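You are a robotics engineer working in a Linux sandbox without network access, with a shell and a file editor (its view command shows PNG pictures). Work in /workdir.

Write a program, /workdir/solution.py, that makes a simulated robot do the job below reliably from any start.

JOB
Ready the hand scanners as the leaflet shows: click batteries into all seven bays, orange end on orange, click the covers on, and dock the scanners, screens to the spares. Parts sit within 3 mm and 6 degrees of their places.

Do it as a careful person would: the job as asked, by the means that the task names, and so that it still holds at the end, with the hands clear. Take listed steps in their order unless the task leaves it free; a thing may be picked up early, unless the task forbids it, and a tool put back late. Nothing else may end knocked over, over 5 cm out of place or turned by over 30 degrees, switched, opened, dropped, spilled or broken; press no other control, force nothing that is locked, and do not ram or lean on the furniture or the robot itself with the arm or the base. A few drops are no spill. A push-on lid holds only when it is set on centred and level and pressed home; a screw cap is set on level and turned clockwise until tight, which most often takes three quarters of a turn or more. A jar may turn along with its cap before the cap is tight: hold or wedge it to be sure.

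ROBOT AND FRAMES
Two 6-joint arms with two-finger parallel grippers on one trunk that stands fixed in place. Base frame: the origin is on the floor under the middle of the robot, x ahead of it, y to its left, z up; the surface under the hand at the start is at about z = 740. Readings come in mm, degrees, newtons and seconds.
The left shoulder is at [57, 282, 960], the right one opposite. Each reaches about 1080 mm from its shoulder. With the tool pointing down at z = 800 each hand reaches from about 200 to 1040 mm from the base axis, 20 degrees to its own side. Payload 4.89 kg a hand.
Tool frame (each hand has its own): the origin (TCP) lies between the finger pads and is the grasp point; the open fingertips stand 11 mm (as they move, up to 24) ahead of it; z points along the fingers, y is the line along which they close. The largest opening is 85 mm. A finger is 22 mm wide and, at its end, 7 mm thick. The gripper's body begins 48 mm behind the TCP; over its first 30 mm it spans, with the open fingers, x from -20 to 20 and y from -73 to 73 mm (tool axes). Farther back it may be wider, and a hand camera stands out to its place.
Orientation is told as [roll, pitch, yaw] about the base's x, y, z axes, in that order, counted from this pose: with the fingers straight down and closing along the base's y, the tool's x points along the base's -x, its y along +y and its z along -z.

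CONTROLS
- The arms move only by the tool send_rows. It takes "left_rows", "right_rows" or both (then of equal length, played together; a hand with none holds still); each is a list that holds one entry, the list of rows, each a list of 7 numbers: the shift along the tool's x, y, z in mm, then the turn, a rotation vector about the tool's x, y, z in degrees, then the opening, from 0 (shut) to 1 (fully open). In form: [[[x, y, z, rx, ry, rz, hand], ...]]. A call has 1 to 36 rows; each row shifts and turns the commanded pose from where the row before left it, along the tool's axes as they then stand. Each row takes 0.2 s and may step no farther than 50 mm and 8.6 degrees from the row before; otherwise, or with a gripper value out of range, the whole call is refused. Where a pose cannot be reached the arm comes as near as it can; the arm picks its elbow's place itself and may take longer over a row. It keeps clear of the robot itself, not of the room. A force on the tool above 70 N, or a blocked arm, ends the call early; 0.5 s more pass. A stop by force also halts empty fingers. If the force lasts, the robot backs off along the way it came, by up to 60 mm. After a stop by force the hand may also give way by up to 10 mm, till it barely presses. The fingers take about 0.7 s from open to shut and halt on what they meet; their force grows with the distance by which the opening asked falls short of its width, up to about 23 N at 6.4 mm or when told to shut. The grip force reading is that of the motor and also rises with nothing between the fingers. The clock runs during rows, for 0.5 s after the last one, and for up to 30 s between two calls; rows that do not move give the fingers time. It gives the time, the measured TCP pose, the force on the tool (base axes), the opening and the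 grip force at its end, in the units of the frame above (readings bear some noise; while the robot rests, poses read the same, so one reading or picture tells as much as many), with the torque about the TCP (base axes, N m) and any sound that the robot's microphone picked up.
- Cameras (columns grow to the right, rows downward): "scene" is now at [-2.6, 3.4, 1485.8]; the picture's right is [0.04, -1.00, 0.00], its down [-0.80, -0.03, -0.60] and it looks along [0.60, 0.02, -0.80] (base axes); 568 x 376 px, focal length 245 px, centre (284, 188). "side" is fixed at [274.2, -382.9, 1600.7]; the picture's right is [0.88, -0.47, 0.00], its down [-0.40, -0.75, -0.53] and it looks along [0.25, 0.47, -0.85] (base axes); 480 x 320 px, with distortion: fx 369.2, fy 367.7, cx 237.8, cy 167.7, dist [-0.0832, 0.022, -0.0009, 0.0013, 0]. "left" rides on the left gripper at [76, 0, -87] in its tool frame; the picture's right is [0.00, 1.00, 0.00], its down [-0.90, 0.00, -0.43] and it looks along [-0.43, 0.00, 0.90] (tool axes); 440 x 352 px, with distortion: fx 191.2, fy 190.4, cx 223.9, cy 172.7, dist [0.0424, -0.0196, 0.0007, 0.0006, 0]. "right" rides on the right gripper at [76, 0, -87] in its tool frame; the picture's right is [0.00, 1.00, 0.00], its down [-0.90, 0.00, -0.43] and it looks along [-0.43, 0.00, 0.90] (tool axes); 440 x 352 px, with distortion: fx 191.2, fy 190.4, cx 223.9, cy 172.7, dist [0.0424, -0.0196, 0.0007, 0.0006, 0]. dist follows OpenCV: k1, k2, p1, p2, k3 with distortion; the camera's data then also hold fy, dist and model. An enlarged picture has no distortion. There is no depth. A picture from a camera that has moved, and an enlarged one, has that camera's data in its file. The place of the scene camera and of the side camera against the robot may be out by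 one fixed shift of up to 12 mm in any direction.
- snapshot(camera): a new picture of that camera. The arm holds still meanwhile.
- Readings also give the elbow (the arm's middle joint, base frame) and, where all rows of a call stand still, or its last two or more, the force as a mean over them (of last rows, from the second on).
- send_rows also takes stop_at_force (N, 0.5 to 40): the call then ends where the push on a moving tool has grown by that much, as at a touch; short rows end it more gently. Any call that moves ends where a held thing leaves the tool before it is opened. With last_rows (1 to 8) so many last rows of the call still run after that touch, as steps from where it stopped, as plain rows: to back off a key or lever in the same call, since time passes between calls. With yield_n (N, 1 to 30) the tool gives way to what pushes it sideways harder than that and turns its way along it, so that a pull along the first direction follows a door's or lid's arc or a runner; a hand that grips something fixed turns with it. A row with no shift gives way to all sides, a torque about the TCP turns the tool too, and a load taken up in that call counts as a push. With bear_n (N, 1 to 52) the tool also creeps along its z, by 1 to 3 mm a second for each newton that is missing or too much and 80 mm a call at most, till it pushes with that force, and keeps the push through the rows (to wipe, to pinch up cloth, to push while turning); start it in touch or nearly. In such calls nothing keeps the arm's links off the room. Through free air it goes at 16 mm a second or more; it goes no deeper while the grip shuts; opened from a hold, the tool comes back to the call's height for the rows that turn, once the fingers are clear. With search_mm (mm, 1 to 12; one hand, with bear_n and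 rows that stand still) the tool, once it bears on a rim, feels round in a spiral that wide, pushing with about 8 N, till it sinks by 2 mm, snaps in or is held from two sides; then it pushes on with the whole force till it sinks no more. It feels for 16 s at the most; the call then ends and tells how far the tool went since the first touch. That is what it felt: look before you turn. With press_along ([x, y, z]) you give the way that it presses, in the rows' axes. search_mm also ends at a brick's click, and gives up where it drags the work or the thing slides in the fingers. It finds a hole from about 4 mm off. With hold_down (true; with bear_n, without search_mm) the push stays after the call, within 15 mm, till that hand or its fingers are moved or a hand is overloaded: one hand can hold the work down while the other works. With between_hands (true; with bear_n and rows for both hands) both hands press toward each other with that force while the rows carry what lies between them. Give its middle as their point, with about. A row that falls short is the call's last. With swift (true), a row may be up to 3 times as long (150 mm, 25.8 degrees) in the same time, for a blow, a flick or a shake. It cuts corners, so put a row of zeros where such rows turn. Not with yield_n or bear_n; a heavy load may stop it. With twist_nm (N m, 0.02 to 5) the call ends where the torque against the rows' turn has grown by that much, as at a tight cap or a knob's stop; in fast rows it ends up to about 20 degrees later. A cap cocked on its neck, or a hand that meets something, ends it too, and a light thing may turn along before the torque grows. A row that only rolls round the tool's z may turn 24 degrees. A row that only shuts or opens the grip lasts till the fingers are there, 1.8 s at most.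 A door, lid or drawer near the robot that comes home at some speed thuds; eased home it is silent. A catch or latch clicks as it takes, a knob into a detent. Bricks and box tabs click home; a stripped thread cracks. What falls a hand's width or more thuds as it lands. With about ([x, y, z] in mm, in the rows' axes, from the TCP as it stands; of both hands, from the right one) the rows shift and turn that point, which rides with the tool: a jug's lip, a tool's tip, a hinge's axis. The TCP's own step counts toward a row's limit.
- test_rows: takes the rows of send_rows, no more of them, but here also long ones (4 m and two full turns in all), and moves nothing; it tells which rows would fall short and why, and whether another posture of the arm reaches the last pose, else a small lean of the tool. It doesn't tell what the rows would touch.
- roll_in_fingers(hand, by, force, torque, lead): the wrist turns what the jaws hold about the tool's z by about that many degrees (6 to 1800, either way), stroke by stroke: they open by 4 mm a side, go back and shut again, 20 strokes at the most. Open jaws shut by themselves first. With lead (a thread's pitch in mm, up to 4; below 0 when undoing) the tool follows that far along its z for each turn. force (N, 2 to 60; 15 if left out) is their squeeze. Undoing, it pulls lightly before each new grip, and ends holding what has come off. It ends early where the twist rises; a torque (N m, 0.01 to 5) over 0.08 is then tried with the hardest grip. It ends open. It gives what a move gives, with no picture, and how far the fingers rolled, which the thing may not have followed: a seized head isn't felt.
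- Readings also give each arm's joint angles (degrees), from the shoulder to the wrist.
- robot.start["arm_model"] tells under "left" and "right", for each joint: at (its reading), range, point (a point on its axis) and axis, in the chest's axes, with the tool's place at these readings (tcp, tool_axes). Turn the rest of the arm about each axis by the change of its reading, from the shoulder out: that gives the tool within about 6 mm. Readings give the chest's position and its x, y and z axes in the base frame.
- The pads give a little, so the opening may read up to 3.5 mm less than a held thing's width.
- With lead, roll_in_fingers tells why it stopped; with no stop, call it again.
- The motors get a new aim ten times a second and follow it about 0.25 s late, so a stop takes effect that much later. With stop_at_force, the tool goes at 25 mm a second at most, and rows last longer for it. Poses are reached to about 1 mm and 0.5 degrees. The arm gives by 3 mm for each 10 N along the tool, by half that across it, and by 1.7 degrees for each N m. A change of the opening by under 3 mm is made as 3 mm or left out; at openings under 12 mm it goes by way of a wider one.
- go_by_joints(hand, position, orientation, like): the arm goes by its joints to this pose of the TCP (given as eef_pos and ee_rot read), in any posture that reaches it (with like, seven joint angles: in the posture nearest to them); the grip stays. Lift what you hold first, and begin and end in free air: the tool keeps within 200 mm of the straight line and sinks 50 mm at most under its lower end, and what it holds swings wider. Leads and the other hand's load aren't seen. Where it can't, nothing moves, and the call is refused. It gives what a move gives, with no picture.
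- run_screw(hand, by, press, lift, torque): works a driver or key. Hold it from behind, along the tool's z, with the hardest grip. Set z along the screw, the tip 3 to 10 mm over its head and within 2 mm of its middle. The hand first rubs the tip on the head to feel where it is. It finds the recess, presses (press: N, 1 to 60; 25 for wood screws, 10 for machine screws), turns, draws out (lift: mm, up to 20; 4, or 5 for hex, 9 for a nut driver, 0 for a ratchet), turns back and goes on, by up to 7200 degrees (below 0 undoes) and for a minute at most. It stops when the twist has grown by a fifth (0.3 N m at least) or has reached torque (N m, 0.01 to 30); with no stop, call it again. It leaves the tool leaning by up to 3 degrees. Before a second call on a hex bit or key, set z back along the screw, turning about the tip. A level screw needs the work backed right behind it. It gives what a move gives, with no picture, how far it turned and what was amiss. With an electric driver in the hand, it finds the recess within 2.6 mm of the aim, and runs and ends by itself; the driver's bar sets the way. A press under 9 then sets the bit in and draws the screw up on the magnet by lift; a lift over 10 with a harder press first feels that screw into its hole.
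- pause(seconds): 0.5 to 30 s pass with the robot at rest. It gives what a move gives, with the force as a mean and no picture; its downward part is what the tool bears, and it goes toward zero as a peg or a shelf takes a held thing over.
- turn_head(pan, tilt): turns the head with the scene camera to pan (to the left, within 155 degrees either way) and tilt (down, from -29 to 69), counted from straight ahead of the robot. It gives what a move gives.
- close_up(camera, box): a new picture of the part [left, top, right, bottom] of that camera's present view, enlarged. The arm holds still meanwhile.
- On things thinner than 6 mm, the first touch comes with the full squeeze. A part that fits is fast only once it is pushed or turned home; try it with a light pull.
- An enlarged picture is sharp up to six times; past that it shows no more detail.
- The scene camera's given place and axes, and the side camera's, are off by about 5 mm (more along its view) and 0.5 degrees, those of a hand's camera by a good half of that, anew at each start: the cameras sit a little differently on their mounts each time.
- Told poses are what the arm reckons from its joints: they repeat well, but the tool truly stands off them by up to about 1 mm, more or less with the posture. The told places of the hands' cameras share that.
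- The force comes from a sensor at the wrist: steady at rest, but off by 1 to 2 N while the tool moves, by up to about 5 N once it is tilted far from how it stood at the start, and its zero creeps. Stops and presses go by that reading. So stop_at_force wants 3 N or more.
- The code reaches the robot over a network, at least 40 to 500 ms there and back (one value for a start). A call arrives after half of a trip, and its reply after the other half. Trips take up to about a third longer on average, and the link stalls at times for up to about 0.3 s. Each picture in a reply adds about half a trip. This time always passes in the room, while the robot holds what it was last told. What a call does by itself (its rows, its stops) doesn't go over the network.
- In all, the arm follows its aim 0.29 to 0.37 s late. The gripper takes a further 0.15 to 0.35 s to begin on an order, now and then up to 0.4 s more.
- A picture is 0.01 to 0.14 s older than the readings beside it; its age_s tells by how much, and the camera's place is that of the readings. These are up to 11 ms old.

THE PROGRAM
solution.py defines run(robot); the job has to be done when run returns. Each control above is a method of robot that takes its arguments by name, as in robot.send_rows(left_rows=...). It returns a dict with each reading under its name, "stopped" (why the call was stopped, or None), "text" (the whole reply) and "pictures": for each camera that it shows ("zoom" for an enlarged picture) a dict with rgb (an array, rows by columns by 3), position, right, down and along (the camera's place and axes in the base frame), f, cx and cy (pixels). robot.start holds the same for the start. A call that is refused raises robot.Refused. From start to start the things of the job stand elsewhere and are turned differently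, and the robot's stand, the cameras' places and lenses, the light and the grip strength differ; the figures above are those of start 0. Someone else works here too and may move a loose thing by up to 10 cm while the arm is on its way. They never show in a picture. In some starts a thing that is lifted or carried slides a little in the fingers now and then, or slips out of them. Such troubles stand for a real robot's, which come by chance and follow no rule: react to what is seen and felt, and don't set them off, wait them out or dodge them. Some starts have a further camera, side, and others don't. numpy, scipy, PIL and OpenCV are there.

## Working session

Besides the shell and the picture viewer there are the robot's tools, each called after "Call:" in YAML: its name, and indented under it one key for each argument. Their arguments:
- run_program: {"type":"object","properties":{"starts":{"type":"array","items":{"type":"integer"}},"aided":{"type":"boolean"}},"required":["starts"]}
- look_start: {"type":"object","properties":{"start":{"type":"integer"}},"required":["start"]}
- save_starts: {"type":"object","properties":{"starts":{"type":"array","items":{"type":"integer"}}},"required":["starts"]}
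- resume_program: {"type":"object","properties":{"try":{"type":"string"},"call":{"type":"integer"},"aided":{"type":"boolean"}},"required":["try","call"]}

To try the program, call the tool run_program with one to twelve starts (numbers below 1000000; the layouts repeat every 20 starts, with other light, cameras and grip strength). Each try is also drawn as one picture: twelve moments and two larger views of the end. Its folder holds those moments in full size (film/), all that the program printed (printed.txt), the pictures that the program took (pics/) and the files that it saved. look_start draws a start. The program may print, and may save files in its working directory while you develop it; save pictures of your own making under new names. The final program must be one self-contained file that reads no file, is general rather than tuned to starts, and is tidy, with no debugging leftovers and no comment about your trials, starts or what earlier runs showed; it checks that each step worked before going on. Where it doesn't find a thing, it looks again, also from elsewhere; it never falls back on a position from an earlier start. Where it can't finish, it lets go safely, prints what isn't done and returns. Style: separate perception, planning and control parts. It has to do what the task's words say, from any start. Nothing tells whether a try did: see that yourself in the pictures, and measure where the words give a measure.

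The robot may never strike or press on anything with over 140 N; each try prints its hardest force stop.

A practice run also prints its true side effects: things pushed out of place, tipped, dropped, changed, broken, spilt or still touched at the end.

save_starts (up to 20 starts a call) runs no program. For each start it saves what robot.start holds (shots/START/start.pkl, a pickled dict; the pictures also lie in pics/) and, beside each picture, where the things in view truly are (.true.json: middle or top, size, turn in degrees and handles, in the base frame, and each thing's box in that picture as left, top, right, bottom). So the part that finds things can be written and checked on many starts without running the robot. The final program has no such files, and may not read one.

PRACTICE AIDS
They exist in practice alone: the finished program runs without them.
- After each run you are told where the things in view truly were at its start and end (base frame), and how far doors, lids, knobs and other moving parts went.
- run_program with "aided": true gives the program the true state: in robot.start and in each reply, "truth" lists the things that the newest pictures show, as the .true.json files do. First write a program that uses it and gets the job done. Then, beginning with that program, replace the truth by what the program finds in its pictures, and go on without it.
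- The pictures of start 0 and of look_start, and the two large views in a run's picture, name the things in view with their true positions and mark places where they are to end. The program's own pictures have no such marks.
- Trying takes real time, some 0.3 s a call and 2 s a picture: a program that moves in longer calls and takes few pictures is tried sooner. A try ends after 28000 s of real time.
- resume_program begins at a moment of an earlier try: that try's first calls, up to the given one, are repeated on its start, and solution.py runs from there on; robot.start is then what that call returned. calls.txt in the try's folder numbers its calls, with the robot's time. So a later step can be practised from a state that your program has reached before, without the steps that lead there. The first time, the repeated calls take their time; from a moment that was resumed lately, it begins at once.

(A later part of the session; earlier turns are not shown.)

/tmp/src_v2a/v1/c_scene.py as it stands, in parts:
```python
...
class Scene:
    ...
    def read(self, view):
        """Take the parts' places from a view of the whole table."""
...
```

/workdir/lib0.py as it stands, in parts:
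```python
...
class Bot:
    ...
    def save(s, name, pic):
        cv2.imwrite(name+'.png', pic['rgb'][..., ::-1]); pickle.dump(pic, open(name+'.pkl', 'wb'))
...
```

```bash
cd /workdir && cat > tmp/chk027.py <<'E'
import numpy as np
D={
74:((734,-37,-99),[(794,44,831,81),(780,-44,831,81),(767,-133,831,81)],[(794,-46,827,81),(780,-135,827,81),(682,-126,763,-99),(807,42,827,81),(711,64,763,-99),(702,0,763,-99),(692,-63,763,-99)],[(811,42,827,-99),(784,-136,827,-99),(797,-47,827,81)]),
75:((794,-52,-92),[(841,-53,831,88),(844,36,831,88),(837,-144,831,88)],[(760,45,763,-92),(753,-146,763,-92),(851,-144,827,88),(755,-82,763,-92),(858,35,827,88),(758,-19,763,-92),(855,-54,827,88)],[(862,35,827,88),(858,-54,827,88),(854,-144,827,88)]),
76:((709,-108,-92),[(760,-21,831,87),(756,-110,831,87),(752,-200,831,87)],[(774,-21,827,87),(676,-11,763,-93),(673,-74,763,-92),(670,-138,763,-92),(667,-202,763,-93),(766,-201,827,87),(770,-110,827,87)],[(774,-110,827,-93),(777,-21,827,-93),(769,-201,827,87)]),
77:((659,-75,-89),[(707,-73,831,91),(705,16,831,91),(708,-164,831,91)],[(718,16,827,91),(620,20,763,-89),(624,-172,763,-89),(622,-108,763,-89),(722,-164,827,91),(621,-44,763,-89),(720,-73,827,91)],[(724,-73,827,91),(722,16,827,-89),(725,-164,827,91)]),
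78:((659,50,-88),[(702,142,831,92),(706,52,831,92),(710,-39,831,93)],[(620,80,763,-88),(716,143,827,92),(623,16,763,-88),(626,-48,763,-88),(719,52,827,92),(617,144,763,-88),(723,-38,827,93)],[(720,143,827,92),(723,52,827,-88),(727,-38,827,-87)]),
79:((652,-81,-92),[(703,7,831,88),(699,-83,831,88),(695,-173,831,88)],[(616,-48,763,-92),(613,-112,763,-92),(716,6,827,88),(610,-176,763,-92),(712,-84,827,88),(618,16,763,-93),(709,-173,827,88)],[(716,-84,827,-92),(720,6,827,88),(712,-173,827,88)]),
80:((639,105,-94),[(693,190,831,86),(686,101,831,86),(679,12,831,86)],[(599,76,763,-95),(604,140,763,-95),(700,100,827,86),(609,204,763,-94),(707,189,827,86),(692,11,827,86),(594,12,763,-95)],[(710,189,827,-94),(696,11,827,86),(703,100,827,-94)]),
81:((712,-33,-80),[(758,-24,831,100),(742,63,831,101),(774,-113,831,100)],[(755,66,827,101),(787,-111,827,100),(680,-72,763,-79),(692,-135,763,-80),(772,-22,827,100),(657,54,763,-80),(669,-9,763,-79)],[(775,-21,827,-80),(758,66,827,101),(791,-110,827,100)]),
82:((695,-1,-84),[(742,5,831,97),(733,93,831,96),(753,-85,831,96)],[(755,6,827,97),(746,95,827,96),(669,-101,763,-83),(661,-37,763,-84),(766,-83,827,96),(647,90,763,-83),(654,26,763,-84)],[(750,95,827,-84),(759,7,827,97),(770,-83,827,-84)]),
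83:((714,49,-83),[(772,-34,831,97),(749,143,831,97),(761,55,831,97)],[(665,140,763,-83),(673,76,763,-83),(688,-51,763,-83),(763,145,827,97),(786,-33,827,97),(775,56,827,97),(680,13,763,-83)],[(789,-32,827,-83),(778,57,827,-83),(766,145,827,-83)]),
}
w=lambda a,m=360:(a+m/2)%m-m/2
for s,((cx,cy,ca),S,B,C) in D.items():
    a=np.radians(ca);R=np.array([[np.cos(a),np.sin(a)],[-np.sin(a),np.cos(a)]])
    out=[]
    for L,T,m in ((S,[(x,46.6,831,180) for x in(-90,0,90)],360),(B,[(x,60.6,826,180) for x in(-90,0,90)]+[(x,-38.2,762.5,0) for x in(-96,-32,32,96)],360),(C,[(x,63.6,826,0) for x in(-90,0,90)],180)):
        used=set();e=0;ea=0
        for x,y,z,t in L:
            p=np.r_[R@(x-cx,y-cy),z];d=[np.linalg.norm(p-q[:3]) for q in T];k=int(np.argmin(d));used.add(k);e=max(e,d[k]);ea=max(ea,abs(w(t-ca-T[k][3],m)))
        out.append(f"{len(used)}/{len(T)} {e:.1f}mm {ea:.0f}deg")
    print(s,out)
E
python3 tmp/chk027.py
python3 - <<'E'
from PIL import Image
import glob
ims=[]
for s in range(74,84):
    im=Image.open(f'/workdir/runs/027_start{s}/film.png').convert('RGB')
    fs=sorted(glob.glob(f'/workdir/runs/027_start{s}/film/*'))
    last=Image.open(fs[-1]).convert('RGB')
    print(s,fs[-1],last.size)
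    W,H=last.size
    ims.append(last.crop((int(W*.33),int(H*.2),int(W*.72),int(H*.62))).resize((380,272),Image.LANCZOS))
M=Image.new('RGB',(380*4,272*3))
for k,i in enumerate(ims): M.paste(i,(380*(k%4),272*(k//4)))
M.save('/workdir/tmp/ends027.png')
E
cmp solution.py runs/027_start83/solution.py && echo same
```

```text
74 ['3/3 1.1mm 0deg', '7/7 1.4mm 0deg', '3/3 1.6mm 0deg']
75 ['3/3 0.8mm 0deg', '7/7 1.3mm 0deg', '3/3 1.8mm 0deg']
76 ['3/3 1.8mm 1deg', '7/7 1.9mm 1deg', '3/3 1.8mm 1deg']
77 ['3/3 1.8mm 0deg', '7/7 1.6mm 0deg', '3/3 1.9mm 0deg']
78 ['3/3 1.5mm 1deg', '7/7 2.0mm 1deg', '3/3 1.7mm 1deg']
79 ['3/3 1.3mm 0deg', '7/7 1.4mm 1deg', '3/3 1.8mm 0deg']
80 ['3/3 2.0mm 0deg', '7/7 2.2mm 1deg', '3/3 2.1mm 0deg']
81 ['3/3 0.9mm 1deg', '7/7 1.5mm 1deg', '3/3 1.6mm 1deg']
82 ['3/3 2.3mm 1deg', '7/7 2.1mm 1deg', '3/3 2.7mm 1deg']
83 ['3/3 1.0mm 0deg', '7/7 1.4mm 0deg', '3/3 1.5mm 0deg']
74 /workdir/runs/027_start74/film/11_613s.png (640, 400)
75 /workdir/runs/027_start75/film/11_689s.png (640, 400)
76 /workdir/runs/027_start76/film/11_561s.png (640, 400)
77 /workdir/runs/027_start77/film/11_626s.png (640, 400)
78 /workdir/runs/027_start78/film/11_688s.png (640, 400)
79 /workdir/runs/027_start79/film/11_787s.png (640, 400)
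80 /workdir/runs/027_start80/film/11_607s.png (640, 400)
81 /workdir/runs/027_start81/film/11_646s.png (640, 400)
82 /workdir/runs/027_start82/film/11_558s.png (640, 400)
83 /workdir/runs/027_start83/film/11_647s.png (640, 400)
same
```

View /workdir/tmp/ends027.png

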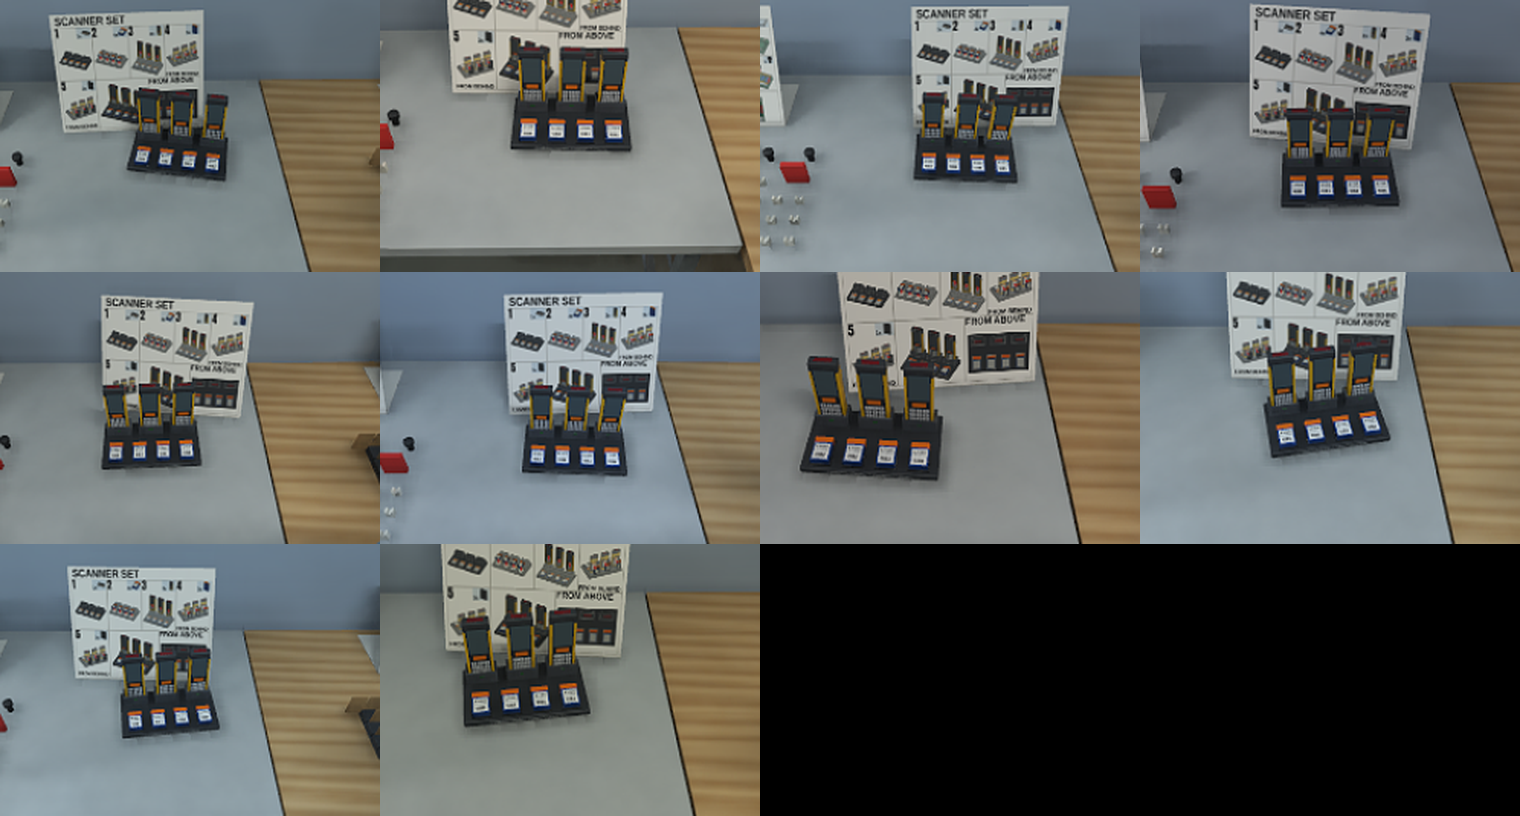

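Call:
run_program:
  starts: [84,85,86,87,88,89,90,91,92,93]

```text
start 84: the program ran to its end; ended at 659 s after 315 calls; force stops 0; side effects: none; picture: runs/028_start84/film.png
truly, at the start (base frame, mm): charging cradle middle [726.0, -26.0, 762.0], turned -85.0 degrees; hand scanner middle [527.0, 281.0, 751.0], turned -116.0 degrees; hand scanner middle [501.0, 151.0, 751.0], turned -90.0 degrees; hand scanner middle [524.0, 59.0, 751.0], turned -89.0 degrees; scanner battery middle [537.0, -111.0, 746.0], turned -111.0 degrees; scanner battery middle [647.0, -251.0, 746.0], turned -19.0 degrees; scanner battery middle [546.0, -278.0, 746.0], turned -111.0 degrees; scanner battery middle [760.0, -227.0, 746.0], turned -25.0 degrees; scanner battery middle [557.0, -213.0, 746.0], turned -97.0 degrees; scanner battery middle [429.0, -148.0, 746.0], turned 148.0 degrees; scanner battery middle [457.0, -251.0, 746.0], turned 129.0 degrees; battery cover middle [530.0, -27.0, 746.0], turned 135.0 degrees; battery cover middle [658.0, 219.0, 746.0], turned 168.0 degrees; battery cover middle [436.0, -61.0, 746.0], turned 88.0 degrees; red end stop middle [635.0, 430.0, 771.0], turned 0.0 degrees; bearing block middle [567.0, 410.0, 751.0], turned -90.0 degrees
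truly, at the end (base frame, mm): charging cradle middle [726.0, -26.0, 762.0], turned -85.0 degrees; hand scanner middle [773.0, -22.0, 831.0], turned 94.0 degrees; hand scanner middle [766.0, 68.0, 831.0], turned 95.0 degrees; hand scanner middle [780.0, -111.0, 831.0], turned 94.0 degrees; scanner battery middle [680.0, 67.0, 763.0], turned -86.0 degrees; scanner battery middle [696.0, -124.0, 763.0], turned -85.0 degrees; scanner battery middle [779.0, 69.0, 827.0], turned 95.0 degrees; scanner battery middle [691.0, -61.0, 763.0], turned -85.0 degrees; scanner battery middle [787.0, -21.0, 827.0], turned 94.0 degrees; scanner battery middle [793.0, -110.0, 827.0], turned 94.0 degrees; scanner battery middle [686.0, 3.0, 763.0], turned -85.0 degrees; battery cover middle [783.0, 69.0, 827.0], turned -85.0 degrees; battery cover middle [790.0, -21.0, 827.0], turned -86.0 degrees; battery cover middle [797.0, -110.0, 827.0], turned -86.0 degrees; guide rail middle [447.0, 720.0, 751.0], turned -90.0 degrees; short divider middle [559.0, -655.0, 775.0], turned -90.0 degrees
Trouble: the right hand missed the battery.
Trouble: the battery slipped out of the left hand.

start 85: the program ran to its end; ended at 558 s after 255 calls; force stops 0; side effects: none; picture: runs/028_start85/film.png
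truly, at the start (base frame, mm): charging cradle middle [707.0, -58.0, 762.0], turned -80.0 degrees; hand scanner middle [486.0, 239.0, 751.0], turned 153.0 degrees; hand scanner middle [509.0, 104.0, 751.0], turned -87.0 degrees; hand scanner middle [486.0, 9.0, 751.0], turned -94.0 degrees; scanner battery middle [742.0, -258.0, 746.0], turned 170.0 degrees; scanner battery middle [440.0, -91.0, 746.0], turned -117.0 degrees; scanner battery middle [569.0, -288.0, 746.0], turned -44.0 degrees; scanner battery middle [651.0, -284.0, 746.0], turned 138.0 degrees; scanner battery middle [456.0, -270.0, 746.0], turned -129.0 degrees; scanner battery middle [548.0, -73.0, 746.0], turned 94.0 degrees; scanner battery middle [539.0, -160.0, 746.0], turned -92.0 degrees; battery cover middle [773.0, 142.0, 746.0], turned 80.0 degrees; battery cover middle [614.0, 249.0, 746.0], turned 74.0 degrees; battery cover middle [659.0, 146.0, 746.0], turned -115.0 degrees; red end stop middle [635.0, 380.0, 771.0], turned 0.0 degrees; bearing block middle [567.0, 360.0, 751.0], turned -90.0 degrees
truly, at the end (base frame, mm): charging cradle middle [707.0, -58.0, 762.0], turned -80.0 degrees; hand scanner middle [739.0, 38.0, 831.0], turned 100.0 degrees; hand scanner middle [754.0, -50.0, 831.0], turned 100.0 degrees; hand scanner middle [769.0, -139.0, 831.0], turned 99.0 degrees; scanner battery middle [687.0, -159.0, 763.0], turned -80.0 degrees; scanner battery middle [783.0, -137.0, 827.0], turned 99.0 degrees; scanner battery middle [767.0, -47.0, 827.0], turned 100.0 degrees; scanner battery middle [676.0, -96.0, 763.0], turned -80.0 degrees; scanner battery middle [665.0, -33.0, 763.0], turned -80.0 degrees; scanner battery middle [752.0, 41.0, 827.0], turned 100.0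 degrees; scanner battery middle [654.0, 30.0, 763.0], turned -80.0 degrees; battery cover middle [786.0, -137.0, 827.0], turned -81.0 degrees; battery cover middle [755.0, 41.0, 827.0], turned -80.0 degrees; battery cover middle [771.0, -47.0, 827.0], turned -80.0 degrees; guide rail middle [447.0, 670.0, 751.0], turned -90.0 degrees; guide rail middle [513.0, 670.0, 751.0], turned -90.0 degrees

start 86: the program ran to its end; ended at 617 s after 253 calls; force stops 0; side effects: none; picture: runs/028_start86/film.png
truly, at the start (base frame, mm): charging cradle middle [678.0, 42.0, 762.0], turned -87.0 degrees; hand scanner middle [439.0, 345.0, 751.0], turned -28.0 degrees; hand scanner middle [478.0, 183.0, 751.0], turned -89.0 degrees; hand scanner middle [488.0, 40.0, 751.0], turned 75.0 degrees; scanner battery middle [519.0, -90.0, 746.0], turned 159.0 degrees; scanner battery middle [796.0, -204.0, 746.0], turned -169.0 degrees; scanner battery middle [519.0, -263.0, 746.0], turned -84.0 degrees; scanner battery middle [689.0, -189.0, 746.0], turned -6.0 degrees; scanner battery middle [537.0, -182.0, 746.0], turned -108.0 degrees; scanner battery middle [432.0, -227.0, 746.0], turned 58.0 degrees; scanner battery middle [598.0, -265.0, 746.0], turned 20.0 degrees; battery cover middle [630.0, 256.0, 746.0], turned -108.0 degrees; battery cover middle [795.0, 369.0, 746.0], turned 125.0 degrees; battery cover middle [640.0, 377.0, 746.0], turned 6.0 degrees; red end stop middle [635.0, 480.0, 771.0], turned 0.0 degrees; bearing block middle [567.0, 460.0, 751.0], turned -90.0 degrees
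truly, at the end (base frame, mm): charging cradle middle [678.0, 42.0, 762.0], turned -87.0 degrees; hand scanner middle [721.0, 133.0, 831.0], turned 93.0 degrees; hand scanner middle [725.0, 44.0, 831.0], turned 93.0 degrees; hand scanner middle [730.0, -45.0, 831.0], turned 93.0 degrees; scanner battery middle [636.0, 136.0, 763.0], turned -87.0 degrees; scanner battery middle [735.0, 134.0, 827.0], turned 93.0 degrees; scanner battery middle [642.0, 8.0, 763.0], turned -87.0 degrees; scanner battery middle [646.0, -56.0, 763.0], turned -87.0 degrees; scanner battery middle [639.0, 72.0, 763.0], turned -87.0 degrees; scanner battery middle [744.0, -44.0, 827.0], turned 93.0 degrees; scanner battery middle [739.0, 44.0, 827.0], turned 93.0 degrees; battery cover middle [742.0, 44.0, 827.0], turned -87.0 degrees; battery cover middle [747.0, -44.0, 827.0], turned 93.0 degrees; battery cover middle [738.0, 134.0, 827.0], turned -87.0 degrees; bearing block middle [455.0, 570.0, 751.0], turned -93.0 degrees; short divider middle [559.0, -605.0, 775.0], turned -90.0 degrees

start 87: the program ran to its end; ended at 600 s after 252 calls; force stops 0; side effects: none; picture: runs/028_start87/film.png
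truly, at the start (base frame, mm): charging cradle middle [741.0, 10.0, 762.0], turned -85.0 degrees; hand scanner middle [527.0, 245.0, 751.0], turned -82.0 degrees; hand scanner middle [545.0, 161.0, 751.0], turned -92.0 degrees; hand scanner middle [547.0, 76.0, 751.0], turned -91.0 degrees; scanner battery middle [581.0, -312.0, 746.0], turned -173.0 degrees; scanner battery middle [582.0, -89.0, 746.0], turned -83.0 degrees; scanner battery middle [633.0, -214.0, 746.0], turned -12.0 degrees; scanner battery middle [794.0, -261.0, 746.0], turned -26.0 degrees; scanner battery middle [498.0, -231.0, 746.0], turned -130.0 degrees; scanner battery middle [484.0, -316.0, 746.0], turned 41.0 degrees; scanner battery middle [663.0, -315.0, 746.0], turned 98.0 degrees; battery cover middle [823.0, 219.0, 746.0], turned -86.0 degrees; battery cover middle [668.0, 342.0, 746.0], turned -1.0 degrees; battery cover middle [579.0, -7.0, 746.0], turned -107.0 degrees; bearing block middle [561.0, 410.0, 751.0], turned -92.0 degrees; bearing block middle [505.0, 410.0, 751.0], turned -87.0 degrees
truly, at the end (base frame, mm): charging cradle middle [741.0, 10.0, 762.0], turned -85.0 degrees; hand scanner middle [780.0, 104.0, 831.0], turned 95.0 degrees; hand scanner middle [789.0, 15.0, 831.0], turned 95.0 degrees; hand scanner middle [797.0, -74.0, 831.0], turned 95.0 degrees; scanner battery middle [810.0, -73.0, 827.0], turned 95.0 degrees; scanner battery middle [695.0, 102.0, 763.0], turned -85.0 degrees; scanner battery middle [707.0, -25.0, 763.0], turned -85.0 degrees; scanner battery middle [713.0, -89.0, 763.0], turned -85.0 degrees; scanner battery middle [701.0, 39.0, 763.0], turned -85.0 degrees; scanner battery middle [802.0, 16.0, 827.0], turned 95.0 degrees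; scanner battery middle [793.0, 105.0, 827.0], turned 95.0 degrees; battery cover middle [806.0, 17.0, 827.0], turned 95.0 degrees; battery cover middle [797.0, 106.0, 827.0], turned 95.0 degrees; battery cover middle [814.0, -72.0, 827.0], turned 95.0 degrees; guide rail middle [497.0, 720.0, 751.0], turned -90.0 degrees; bearing block middle [505.0, 520.0, 751.0], turned -93.0 degrees

start 88: the program ran to its end; ended at 683 s after 296 calls; force stops 0; side effects: none; picture: runs/028_start88/film.png
truly, at the start (base frame, mm): charging cradle middle [642.0, 77.0, 762.0], turned -96.0 degrees; hand scanner middle [580.0, 400.0, 751.0], turned 92.0 degrees; hand scanner middle [458.0, 280.0, 751.0], turned -82.0 degrees; hand scanner middle [450.0, 123.0, 751.0], turned -97.0 degrees; scanner battery middle [500.0, -76.0, 746.0], turned -6.0 degrees; scanner battery middle [592.0, -174.0, 746.0], turned 87.0 degrees; scanner battery middle [488.0, -210.0, 746.0], turned -115.0 degrees; scanner battery middle [669.0, -124.0, 746.0], turned -91.0 degrees; scanner battery middle [568.0, -107.0, 746.0], turned 92.0 degrees; scanner battery middle [407.0, -111.0, 746.0], turned -99.0 degrees; scanner battery middle [369.0, -183.0, 746.0], turned -123.0 degrees; battery cover middle [715.0, 283.0, 746.0], turned -17.0 degrees; battery cover middle [591.0, 295.0, 746.0], turned -29.0 degrees; battery cover middle [404.0, -19.0, 746.0], turned -137.0 degrees; scanner leaflet middle [868.0, 180.0, 873.0], turned -92.0 degrees; track thumb nut middle [659.0, 510.0, 756.0], turned -90.0 degrees
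truly, at the end (base frame, mm): charging cradle middle [641.0, 77.0, 762.0], turned -96.0 degrees; hand scanner middle [689.0, 72.0, 831.0], turned 84.0 degrees; hand scanner middle [698.0, 162.0, 831.0], turned 84.0 degrees; hand scanner middle [680.0, -17.0, 831.0], turned 84.0 degrees; scanner battery middle [693.0, -18.0, 827.0], turned 84.0 degrees; scanner battery middle [711.0, 160.0, 827.0], turned 84.0 degrees; scanner battery middle [594.0, -15.0, 763.0], turned -96.0 degrees; scanner battery middle [601.0, 49.0, 763.0], turned -96.0 degrees; scanner battery middle [703.0, 71.0, 827.0], turned 84.0 degrees; scanner battery middle [614.0, 176.0, 763.0], turned -96.0 degrees; scanner battery middle [607.0, 113.0, 763.0], turned -96.0 degrees; battery cover middle [706.0, 70.0, 827.0], turned -96.0 degrees; battery cover middle [715.0, 160.0, 827.0], turned 84.0 degrees; battery cover middle [697.0, -19.0, 827.0], turned -96.0 degrees; bearing block middle [405.0, 620.0, 751.0], turned -93.0 degrees; bearing block middle [461.0, 620.0, 751.0], turned -91.0 degrees
Trouble: the battery slipped out of the right hand.

start 89: the program ran to its end; ended at 637 s after 318 calls; force stops 0; side effects: none; picture: runs/028_start89/film.png
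truly, at the start (base frame, mm): charging cradle middle [687.0, -58.0, 762.0], turned -89.0 degrees; hand scanner middle [503.0, 251.0, 751.0], turned 57.0 degrees; hand scanner middle [485.0, 110.0, 751.0], turned -98.0 degrees; hand scanner middle [489.0, 20.0, 751.0], turned -96.0 degrees; scanner battery middle [549.0, -108.0, 746.0], turned -77.0 degrees; scanner battery middle [558.0, -185.0, 746.0], turned -85.0 degrees; scanner battery middle [741.0, -287.0, 746.0], turned 37.0 degrees; scanner battery middle [637.0, -278.0, 746.0], turned 129.0 degrees; scanner battery middle [457.0, -168.0, 746.0], turned -85.0 degrees; scanner battery middle [461.0, -253.0, 746.0], turned -84.0 degrees; scanner battery middle [550.0, -312.0, 746.0], turned -116.0 degrees; battery cover middle [629.0, 146.0, 746.0], turned -167.0 degrees; battery cover middle [705.0, 259.0, 746.0], turned 33.0 degrees; battery cover middle [454.0, -86.0, 746.0], turned 31.0 degrees; bearing block middle [567.0, 360.0, 751.0], turned -90.0 degrees; bearing block middle [511.0, 360.0, 751.0], turned -92.0 degrees
truly, at the end (base frame, mm): charging cradle middle [687.0, -58.0, 762.0], turned -89.0 degrees; hand scanner middle [732.0, 33.0, 831.0], turned 91.0 degrees; hand scanner middle [734.0, -57.0, 831.0], turned 91.0 degrees; hand scanner middle [735.0, -147.0, 831.0], turned 91.0 degrees; scanner battery middle [648.0, 38.0, 763.0], turned -89.0 degrees; scanner battery middle [650.0, -90.0, 763.0], turned -89.0 degrees; scanner battery middle [746.0, 33.0, 827.0], turned 91.0 degrees; scanner battery middle [650.0, -154.0, 763.0], turned -89.0 degrees; scanner battery middle [749.0, -147.0, 827.0], turned 91.0 degrees; scanner battery middle [649.0, -26.0, 763.0], turned -89.0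 degrees; scanner battery middle [748.0, -57.0, 827.0], turned 91.0 degrees; battery cover middle [751.0, -57.0, 827.0], turned 91.0 degrees; battery cover middle [749.0, 33.0, 827.0], turned 91.0 degrees; battery cover middle [752.0, -147.0, 827.0], turned -89.0 degrees; guide rail middle [447.0, 670.0, 751.0], turned -90.0 degrees; guide rail middle [513.0, 670.0, 751.0], turned -90.0 degrees
Trouble: the cradle is not where it was seen.

start 90: the program ran to its end; ended at 785 s after 319 calls; force stops 0; side effects: none; picture: runs/028_start90/film.png
truly, at the start (base frame, mm): charging cradle middle [639.0, -33.0, 762.0], turned -90.0 degrees; hand scanner middle [465.0, 298.0, 751.0], turned -106.0 degrees; hand scanner middle [522.0, 181.0, 751.0], turned -89.0 degrees; hand scanner middle [438.0, 88.0, 751.0], turned -91.0 degrees; scanner battery middle [478.0, -97.0, 746.0], turned -61.0 degrees; scanner battery middle [542.0, -256.0, 746.0], turned 40.0 degrees; scanner battery middle [705.0, -303.0, 746.0], turned -6.0 degrees; scanner battery middle [625.0, -233.0, 746.0], turned -106.0 degrees; scanner battery middle [394.0, 4.0, 746.0], turned -109.0 degrees; scanner battery middle [394.0, -99.0, 746.0], turned 48.0 degrees; scanner battery middle [421.0, -229.0, 746.0], turned 21.0 degrees; battery cover middle [677.0, 184.0, 746.0], turned 77.0 degrees; battery cover middle [646.0, 282.0, 746.0], turned 139.0 degrees; battery cover middle [505.0, -2.0, 746.0], turned 43.0 degrees; track thumb nut middle [659.0, 410.0, 756.0], turned -90.0 degrees; red end stop middle [585.0, 430.0, 771.0], turned 0.0 degrees
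truly, at the end (base frame, mm): charging cradle middle [639.0, -33.0, 762.0], turned -90.0 degrees; hand scanner middle [687.0, 57.0, 831.0], turned 90.0 degrees; hand scanner middle [687.0, -34.0, 831.0], turned 90.0 degrees; hand scanner middle [686.0, -122.0, 831.0], turned 90.0 degrees; scanner battery middle [601.0, -1.0, 763.0], turned -90.0 degrees; scanner battery middle [700.0, -34.0, 827.0], turned 90.0 degrees; scanner battery middle [601.0, 63.0, 763.0], turned -90.0 degrees; scanner battery middle [601.0, -65.0, 763.0], turned -90.0 degrees; scanner battery middle [700.0, 57.0, 827.0], turned 90.0 degrees; scanner battery middle [699.0, -122.0, 827.0], turned 90.0 degrees; scanner battery middle [601.0, -129.0, 763.0], turned -90.0 degrees; battery cover middle [704.0, 57.0, 827.0], turned 90.0 degrees; battery cover middle [704.0, -34.0, 827.0], turned -90.0 degrees; battery cover middle [703.0, -122.0, 827.0], turned 90.0 degrees; short divider middle [509.0, -655.0, 775.0], turned -90.0 degrees; guide rail middle [397.0, 720.0, 751.0], turned -90.0 degrees
Trouble: the cover slipped out of the left hand.
Trouble: the cover slipped out of the left hand.

start 91: the program ran to its end; ended at 615 s after 296 calls; force stops 0; side effects: none; picture: runs/028_start91/film.png
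truly, at the start (base frame, mm): charging cradle middle [676.0, -27.0, 762.0], turned -89.0 degrees; hand scanner middle [505.0, 279.0, 751.0], turned -70.0 degrees; hand scanner middle [458.0, 163.0, 751.0], turned -91.0 degrees; hand scanner middle [502.0, -5.0, 751.0], turned -89.0 degrees; scanner battery middle [524.0, -178.0, 746.0], turned 26.0 degrees; scanner battery middle [652.0, -325.0, 746.0], turned -72.0 degrees; scanner battery middle [529.0, -276.0, 746.0], turned -29.0 degrees; scanner battery middle [474.0, -90.0, 746.0], turned -38.0 degrees; scanner battery middle [742.0, -262.0, 746.0], turned -133.0 degrees; scanner battery middle [633.0, -221.0, 746.0], turned 110.0 degrees; scanner battery middle [438.0, -296.0, 746.0], turned -107.0 degrees; battery cover middle [839.0, 207.0, 746.0], turned -47.0 degrees; battery cover middle [774.0, 297.0, 746.0], turned -104.0 degrees; battery cover middle [469.0, 80.0, 746.0], turned -99.0 degrees; red end stop middle [635.0, 380.0, 771.0], turned 0.0 degrees; bearing block middle [567.0, 360.0, 751.0], turned -90.0 degrees
truly, at the end (base frame, mm): charging cradle middle [716.0, 30.0, 762.0], turned -90.0 degrees; hand scanner middle [763.0, 119.0, 831.0], turned 90.0 degrees; hand scanner middle [764.0, 29.0, 831.0], turned 91.0 degrees; hand scanner middle [764.0, -60.0, 831.0], turned 90.0 degrees; scanner battery middle [777.0, 30.0, 827.0], turned 91.0 degrees; scanner battery middle [777.0, 119.0, 827.0], turned 90.0 degrees; scanner battery middle [678.0, 61.0, 763.0], turned -90.0 degrees; scanner battery middle [777.0, -60.0, 827.0], turned 90.0 degrees; scanner battery middle [679.0, -67.0, 763.0], turned -90.0 degrees; scanner battery middle [679.0, -3.0, 763.0], turned -90.0 degrees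; scanner battery middle [678.0, 125.0, 763.0], turned -90.0 degrees; battery cover middle [781.0, -59.0, 827.0], turned 90.0 degrees; battery cover middle [780.0, 119.0, 827.0], turned 90.0 degrees; battery cover middle [781.0, 30.0, 827.0], turned 91.0 degrees; guide rail middle [447.0, 670.0, 751.0], turned -90.0 degrees; guide rail middle [513.0, 670.0, 751.0], turned -90.0 degrees
Trouble: the cradle is not where it was seen.

start 92: the program ran to its end; ended at 777 s after 333 calls; force stops 0; side effects: none; picture: runs/028_start92/film.png
truly, at the start (base frame, mm): charging cradle middle [678.0, 50.0, 762.0], turned -90.0 degrees; hand scanner middle [549.0, 369.0, 751.0], turned 108.0 degrees; hand scanner middle [479.0, 217.0, 751.0], turned -81.0 degrees; hand scanner middle [484.0, 79.0, 751.0], turned -81.0 degrees; scanner battery middle [610.0, -144.0, 746.0], turned -17.0 degrees; scanner battery middle [693.0, -141.0, 746.0], turned -135.0 degrees; scanner battery middle [563.0, -260.0, 746.0], turned 66.0 degrees; scanner battery middle [692.0, -229.0, 746.0], turned 135.0 degrees; scanner battery middle [440.0, -124.0, 746.0], turned -158.0 degrees; scanner battery middle [531.0, -190.0, 746.0], turned -102.0 degrees; scanner battery middle [446.0, -42.0, 746.0], turned 124.0 degrees; battery cover middle [672.0, 262.0, 746.0], turned -89.0 degrees; battery cover middle [801.0, 308.0, 746.0], turned 174.0 degrees; battery cover middle [551.0, -14.0, 746.0], turned 179.0 degrees; red end stop middle [635.0, 480.0, 771.0], turned 0.0 degrees; track thumb nut middle [709.0, 460.0, 756.0], turned -90.0 degrees
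truly, at the end (base frame, mm): charging cradle middle [678.0, 50.0, 762.0], turned -90.0 degrees; hand scanner middle [725.0, 51.0, 831.0], turned 90.0 degrees; hand scanner middle [725.0, 140.0, 831.0], turned 91.0 degrees; hand scanner middle [725.0, -40.0, 831.0], turned 90.0 degrees; scanner battery middle [640.0, 18.0, 763.0], turned -90.0 degrees; scanner battery middle [640.0, -46.0, 763.0], turned -90.0 degrees; scanner battery middle [738.0, 51.0, 827.0], turned 90.0 degrees; scanner battery middle [739.0, 140.0, 827.0], turned 91.0 degrees; scanner battery middle [640.0, 146.0, 763.0], turned -90.0 degrees; scanner battery middle [640.0, 82.0, 763.0], turned -90.0 degrees; scanner battery middle [739.0, -40.0, 827.0], turned 90.0 degrees; battery cover middle [742.0, 140.0, 827.0], turned 91.0 degrees; battery cover middle [742.0, 51.0, 827.0], turned 90.0 degrees; battery cover middle [743.0, -40.0, 827.0], turned -90.0 degrees; bearing block middle [455.0, 570.0, 751.0], turned -93.0 degrees; short divider middle [559.0, -605.0, 775.0], turned -90.0 degrees
Trouble: the battery slipped out of the right hand.
Trouble: the battery slipped out of the left hand.
Trouble: the battery slipped out of the left hand.

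start 93: the program ran to its end; ended at 616 s after 273 calls; force stops 0; side effects: none; picture: runs/028_start93/film.png
truly, at the start (base frame, mm): charging cradle middle [707.0, 60.0, 762.0], turned -98.0 degrees; hand scanner middle [539.0, 336.0, 751.0], turned 2.0 degrees; hand scanner middle [490.0, 206.0, 751.0], turned 87.0 degrees; hand scanner middle [495.0, 127.0, 751.0], turned -91.0 degrees; scanner battery middle [557.0, -56.0, 746.0], turned 92.0 degrees; scanner battery middle [594.0, -161.0, 746.0], turned -112.0 degrees; scanner battery middle [489.0, -176.0, 746.0], turned 44.0 degrees; scanner battery middle [669.0, -157.0, 746.0], turned -158.0 degrees; scanner battery middle [427.0, -41.0, 746.0], turned 67.0 degrees; scanner battery middle [633.0, -237.0, 746.0], turned 42.0 degrees; scanner battery middle [758.0, -186.0, 746.0], turned 14.0 degrees; battery cover middle [451.0, 326.0, 746.0], turned -68.0 degrees; battery cover middle [719.0, 334.0, 746.0], turned 132.0 degrees; battery cover middle [503.0, 39.0, 746.0], turned -127.0 degrees; red end stop middle [635.0, 480.0, 771.0], turned 0.0 degrees; track thumb nut middle [709.0, 460.0, 756.0], turned -90.0 degrees
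truly, at the end (base frame, mm): charging cradle middle [707.0, 60.0, 762.0], turned -98.0 degrees; hand scanner middle [741.0, -35.0, 831.0], turned 82.0 degrees; hand scanner middle [767.0, 142.0, 831.0], turned 82.0 degrees; hand scanner middle [754.0, 53.0, 831.0], turned 82.0 degrees; scanner battery middle [780.0, 140.0, 827.0], turned 82.0 degrees; scanner battery middle [674.0, 97.0, 763.0], turned -98.0 degrees; scanner battery middle [754.0, -37.0, 827.0], turned 82.0 degrees; scanner battery middle [683.0, 160.0, 763.0], turned -98.0 degrees; scanner battery middle [767.0, 51.0, 827.0], turned 82.0 degrees; scanner battery middle [656.0, -30.0, 763.0], turned -98.0 degrees; scanner battery middle [665.0, 34.0, 763.0], turned -98.0 degrees; battery cover middle [784.0, 140.0, 827.0], turned -98.0 degrees; battery cover middle [757.0, -38.0, 827.0], turned 82.0 degrees; battery cover middle [771.0, 51.0, 827.0], turned -98.0 degrees; bearing block middle [455.0, 570.0, 751.0], turned -93.0 degrees; short divider middle [559.0, -605.0, 775.0], turned -90.0 degrees
Trouble: the battery slipped out of the right hand.
```

```bash
cd /workdir && head -5 runs/027_start80/calls.txt | cut -c1-300; for s in 80 83; do echo == $s; grep -n "turn_head" runs/027_start$s/calls.txt | cut -c1-120; done; ls runs/027_start80/pics | head -20
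```

```text
1 2.9 s send_rows
2 6.9 s send_rows
3 8.0 s turn_head
4 8.1 s close_up
5 8.3 s close_up
== 80
3:3 8.0 s turn_head
21:21 39.2 s turn_head
87:87 165.9 s turn_head
== 83
3:3 8.7 s turn_head
21:21 43.5 s turn_head
46:46 93.6 s turn_head
000_left.json
000_left.png
000_right.json
000_right.png
000_scene.json
000_scene.png
000_side.json
000_side.png
005_zoom.json
005_zoom.png
006_zoom.json
006_zoom.png
007_zoom.json
007_zoom.png
008_zoom.json
008_zoom.png
009_zoom.json
009_zoom.png
010_zoom.json
010_zoom.png
```

```bash
cd /workdir && python3 - <<'E'
s=open('tmp/chk027.py').read()
a=s.index('D={');b=s.index('w=lambda')
new='''D={
84:((726,-26,-85),[(773,-22,831,94),(766,68,831,95),(780,-111,831,94)],[(680,67,763,-86),(696,-124,763,-85),(779,69,827,95),(691,-61,763,-85),(787,-21,827,94),(793,-110,827,94),(686,3,763,-85)],[(783,69,827,-85),(790,-21,827,-86),(797,-110,827,-86)]),
85:((707,-58,-80),[(739,38,831,100),(754,-50,831,100),(769,-139,831,99)],[(687,-159,763,-80),(783,-137,827,99),(767,-47,827,100),(676,-96,763,-80),(665,-33,763,-80),(752,41,827,100),(654,30,763,-80)],[(786,-137,827,-81),(755,41,827,-80),(771,-47,827,-80)]),
86:((678,42,-87),[(721,133,831,93),(725,44,831,93),(730,-45,831,93)],[(636,136,763,-87),(735,134,827,93),(642,8,763,-87),(646,-56,763,-87),(639,72,763,-87),(744,-44,827,93),(739,44,827,93)],[(742,44,827,-87),(747,-44,827,93),(738,134,827,-87)]),
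87:((741,10,-85),[(780,104,831,95),(789,15,831,95),(797,-74,831,95)],[(810,-73,827,95),(695,102,763,-85),(707,-25,763,-85),(713,-89,763,-85),(701,39,763,-85),(802,16,827,95),(793,105,827,95)],[(806,17,827,95),(797,106,827,95),(814,-72,827,95)]),
88:((641,77,-96),[(689,72,831,84),(698,162,831,84),(680,-17,831,84)],[(693,-18,827,84),(711,160,827,84),(594,-15,763,-96),(601,49,763,-96),(703,71,827,84),(614,176,763,-96),(607,113,763,-96)],[(706,70,827,-96),(715,160,827,84),(697,-19,827,-96)]),
89:((687,-58,-89),[(732,33,831,91),(734,-57,831,91),(735,-147,831,91)],[(648,38,763,-89),(650,-90,763,-89),(746,33,827,91),(650,-154,763,-89),(749,-147,827,91),(649,-26,763,-89),(748,-57,827,91)],[(751,-57,827,91),(749,33,827,91),(752,-147,827,-89)]),
90:((639,-33,-90),[(687,57,831,90),(687,-34,831,90),(686,-122,831,90)],[(601,-1,763,-90),(700,-34,827,90),(601,63,763,-90),(601,-65,763,-90),(700,57,827,90),(699,-122,827,90),(601,-129,763,-90)],[(704,57,827,90),(704,-34,827,-90),(703,-122,827,90)]),
91:((716,30,-90),[(763,119,831,90),(764,29,831,91),(764,-60,831,90)],[(777,30,827,91),(777,119,827,90),(678,61,763,-90),(777,-60,827,90),(679,-67,763,-90),(679,-3,763,-90),(678,125,763,-90)],[(781,-59,827,90),(780,119,827,90),(781,30,827,91)]),
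92:((678,50,-90),[(725,51,831,90),(725,140,831,91),(725,-40,831,90)],[(640,18,763,-90),(640,-46,763,-90),(738,51,827,90),(739,140,827,91),(640,146,763,-90),(640,82,763,-90),(739,-40,827,90)],[(742,140,827,91),(742,51,827,90),(743,-40,827,-90)]),
93:((707,60,-98),[(741,-35,831,82),(767,142,831,82),(754,53,831,82)],[(780,140,827,82),(674,97,763,-98),(754,-37,827,82),(683,160,763,-98),(767,51,827,82),(656,-30,763,-98),(665,34,763,-98)],[(784,140,827,-98),(757,-38,827,82),(771,51,827,-98)]),
}
'''
exec(s[:a]+new+s[b:])
from PIL import Image
import glob
M=Image.new('RGB',(380*4,272*3))
for k,s in enumerate(range(84,94)):
    last=Image.open(sorted(glob.glob(f'/workdir/runs/028_start{s}/film/*'))[-1]).convert('RGB');W,H=last.size
    M.paste(last.crop((int(W*.33),int(H*.2),int(W*.72),int(H*.62))).resize((380,272),Image.LANCZOS),(380*(k%4),272*(k//4)))
M.save('/workdir/tmp/ends028.png')
E
for d in 027_start80 027_start83 028_start84 028_start89 028_start91; do echo == $d; for n in $(grep turn_head runs/$d/calls.txt | cut -d' ' -f1 | tail -n +2); do sed -n "$((n-11)),${n}p" runs/$d/calls.txt | tr '\n' ';'; echo; done; done; ls runs/027_start80/pics | grep png | tr '\n' ' ' | cut -c1-900
```

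```text
84 ['3/3 1.4mm 1deg', '7/7 1.6mm 1deg', '3/3 1.8mm 1deg']
85 ['3/3 1.9mm 1deg', '7/7 1.5mm 1deg', '3/3 1.9mm 1deg']
86 ['3/3 1.8mm 0deg', '7/7 1.9mm 0deg', '3/3 2.0mm 0deg']
87 ['3/3 2.4mm 0deg', '7/7 1.9mm 0deg', '3/3 3.0mm 0deg']
88 ['3/3 2.1mm 0deg', '7/7 2.0mm 0deg', '3/3 2.4mm 0deg']
89 ['3/3 0.4mm 0deg', '7/7 1.2mm 0deg', '3/3 1.1mm 0deg']
90 ['3/3 1.7mm 0deg', '7/7 1.5mm 0deg', '3/3 2.0mm 0deg']
91 ['3/3 1.7mm 1deg', '7/7 1.6mm 1deg', '3/3 2.0mm 1deg']
92 ['3/3 1.1mm 1deg', '7/7 1.5mm 1deg', '3/3 1.7mm 1deg']
93 ['3/3 1.5mm 0deg', '7/7 1.3mm 0deg', '3/3 1.8mm 0deg']
== 027_start80
10 20.7 s send_rows;11 20.9 s close_up;12 24.4 s send_rows;13 24.5 s close_up;14 26.5 s send_rows;15 26.6 s close_up;16 30.3 s send_rows;17 30.4 s close_up;18 31.8 s send_rows;19 33.5 s send_rows;20 38.1 s send_rows;21 39.2 s turn_head;
76 141.3 s send_rows;77 143.9 s send_rows;78 145.7 s send_rows;79 150.7 s send_rows;80 150.8 s close_up;81 152.3 s send_rows;82 155.1 s send_rows;83 156.6 s send_rows;84 157.9 s send_rows;85 159.7 s send_rows;86 164.8 s send_rows;87 165.9 s turn_head;
== 027_start83
10 23.2 s send_rows;11 23.4 s close_up;12 27.0 s send_rows;13 27.2 s close_up;14 29.4 s send_rows;15 29.7 s close_up;16 33.5 s send_rows;17 33.7 s close_up;18 35.3 s send_rows;19 37.2 s send_rows;20 42.3 s send_rows;21 43.5 s turn_head;
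35 66.5 s close_up;36 74.2 s send_rows;37 74.4 s close_up;38 76.1 s send_rows;39 77.6 s send_rows;40 79.2 s send_rows;41 82.1 s send_rows;42 83.8 s send_rows;43 85.4 s send_rows;44 87.3 s send_rows;45 92.4 s send_rows;46 93.6 s turn_head;
== 028_start84
10 22.2 s send_rows;11 22.3 s close_up;12 25.7 s send_rows;13 25.8 s close_up;14 27.8 s send_rows;15 27.9 s close_up;16 31.5 s send_rows;17 31.6 s close_up;18 33.0 s send_rows;19 34.8 s send_rows;20 40.0 s send_rows;21 41.1 s turn_head;
61 114.5 s send_rows;62 116.7 s send_rows;63 118.5 s send_rows;64 121.5 s send_rows;65 121.6 s close_up;66 123.1 s send_rows;67 125.9 s send_rows;68 127.4 s send_rows;69 128.8 s send_rows;70 130.5 s send_rows;71 134.3 s send_rows;72 135.5 s turn_head;
112 220.3 s close_up;113 221.8 s send_rows;114 223.2 s send_rows;115 224.5 s send_rows;116 227.3 s send_rows;117 228.6 s send_rows;118 230.2 s send_rows;119 232.2 s send_rows;120 233.5 s send_rows;121 235.3 s send_rows;122 240.7 s send_rows;123 241.8 s turn_head;
== 028_start89
10 22.3 s send_rows;11 22.4 s close_up;12 25.7 s send_rows;13 25.8 s close_up;14 27.7 s send_rows;15 27.8 s close_up;16 31.3 s send_rows;17 31.4 s close_up;18 32.5 s send_rows;19 34.2 s send_rows;20 39.5 s send_rows;21 40.6 s turn_head;
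53 119.9 s send_rows;54 120.0 s close_up;55 123.3 s send_rows;56 123.4 s close_up;57 125.3 s send_rows;58 125.3 s close_up;59 128.9 s send_rows;60 128.9 s close_up;61 130.3 s send_rows;62 131.9 s send_rows;63 137.2 s send_rows;64 138.3 s turn_head;
== 028_start91
10 23.0 s send_rows;11 23.2 s close_up;12 26.6 s send_rows;13 26.7 s close_up;14 28.8 s send_rows;15 28.9 s close_up;16 32.5 s send_rows;17 32.6 s close_up;18 33.9 s send_rows;19 35.7 s send_rows;20 40.9 s send_rows;21 42.0 s turn_head;
34 70.1 s send_rows;35 70.2 s close_up;36 73.7 s send_rows;37 73.8 s close_up;38 75.8 s send_rows;39 76.0 s close_up;40 79.6 s send_rows;41 79.7 s close_up;42 81.1 s send_rows;43 82.9 s send_rows;44 87.9 s send_rows;45 89.0 s turn_head;
000_left.png 000_right.png 000_scene.png 000_side.png 005_zoom.png 006_zoom.png 007_zoom.png 008_zoom.png 009_zoom.png 010_zoom.png 013_zoom.png 015_zoom.png 018_zoom.png 020_zoom.png 027_zoom.png 028_zoom.png 029_zoom.png 030_zoom.png 031_zoom.png 032_zoom.png 035_zoom.png 037_zoom.png 040_zoom.png 042_zoom.png 045_zoom.png 053_zoom.png 062_zoom.png 070_zoom.png 079_zoom.png 086_zoom.png 100_zoom.png 109_zoom.png 110_zoom.png 111_zoom.png 112_zoom.png 113_zoom.png 114_zoom.png 117_zoom.png 119_zoom.png 121_zoom.png 124_zoom.png 131_zoom.png 146_zoom.png 157_zoom.png 164_zoom.png 174_zoom.png 181_zoom.png 191_zoom.png 197_zoom.png 208_zoom.png 215_zoom.png 225_zoom.png 231_zoom.png 244_zoom.png 252_zoom.png 261_zoom.png 267_zoom.png 271_zoom.png 278_zoom.png 287_zoom.png 296_zoom.png 299_zoom.png 307_zoom.png 315_zoom.png 322_zoom.png 
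```

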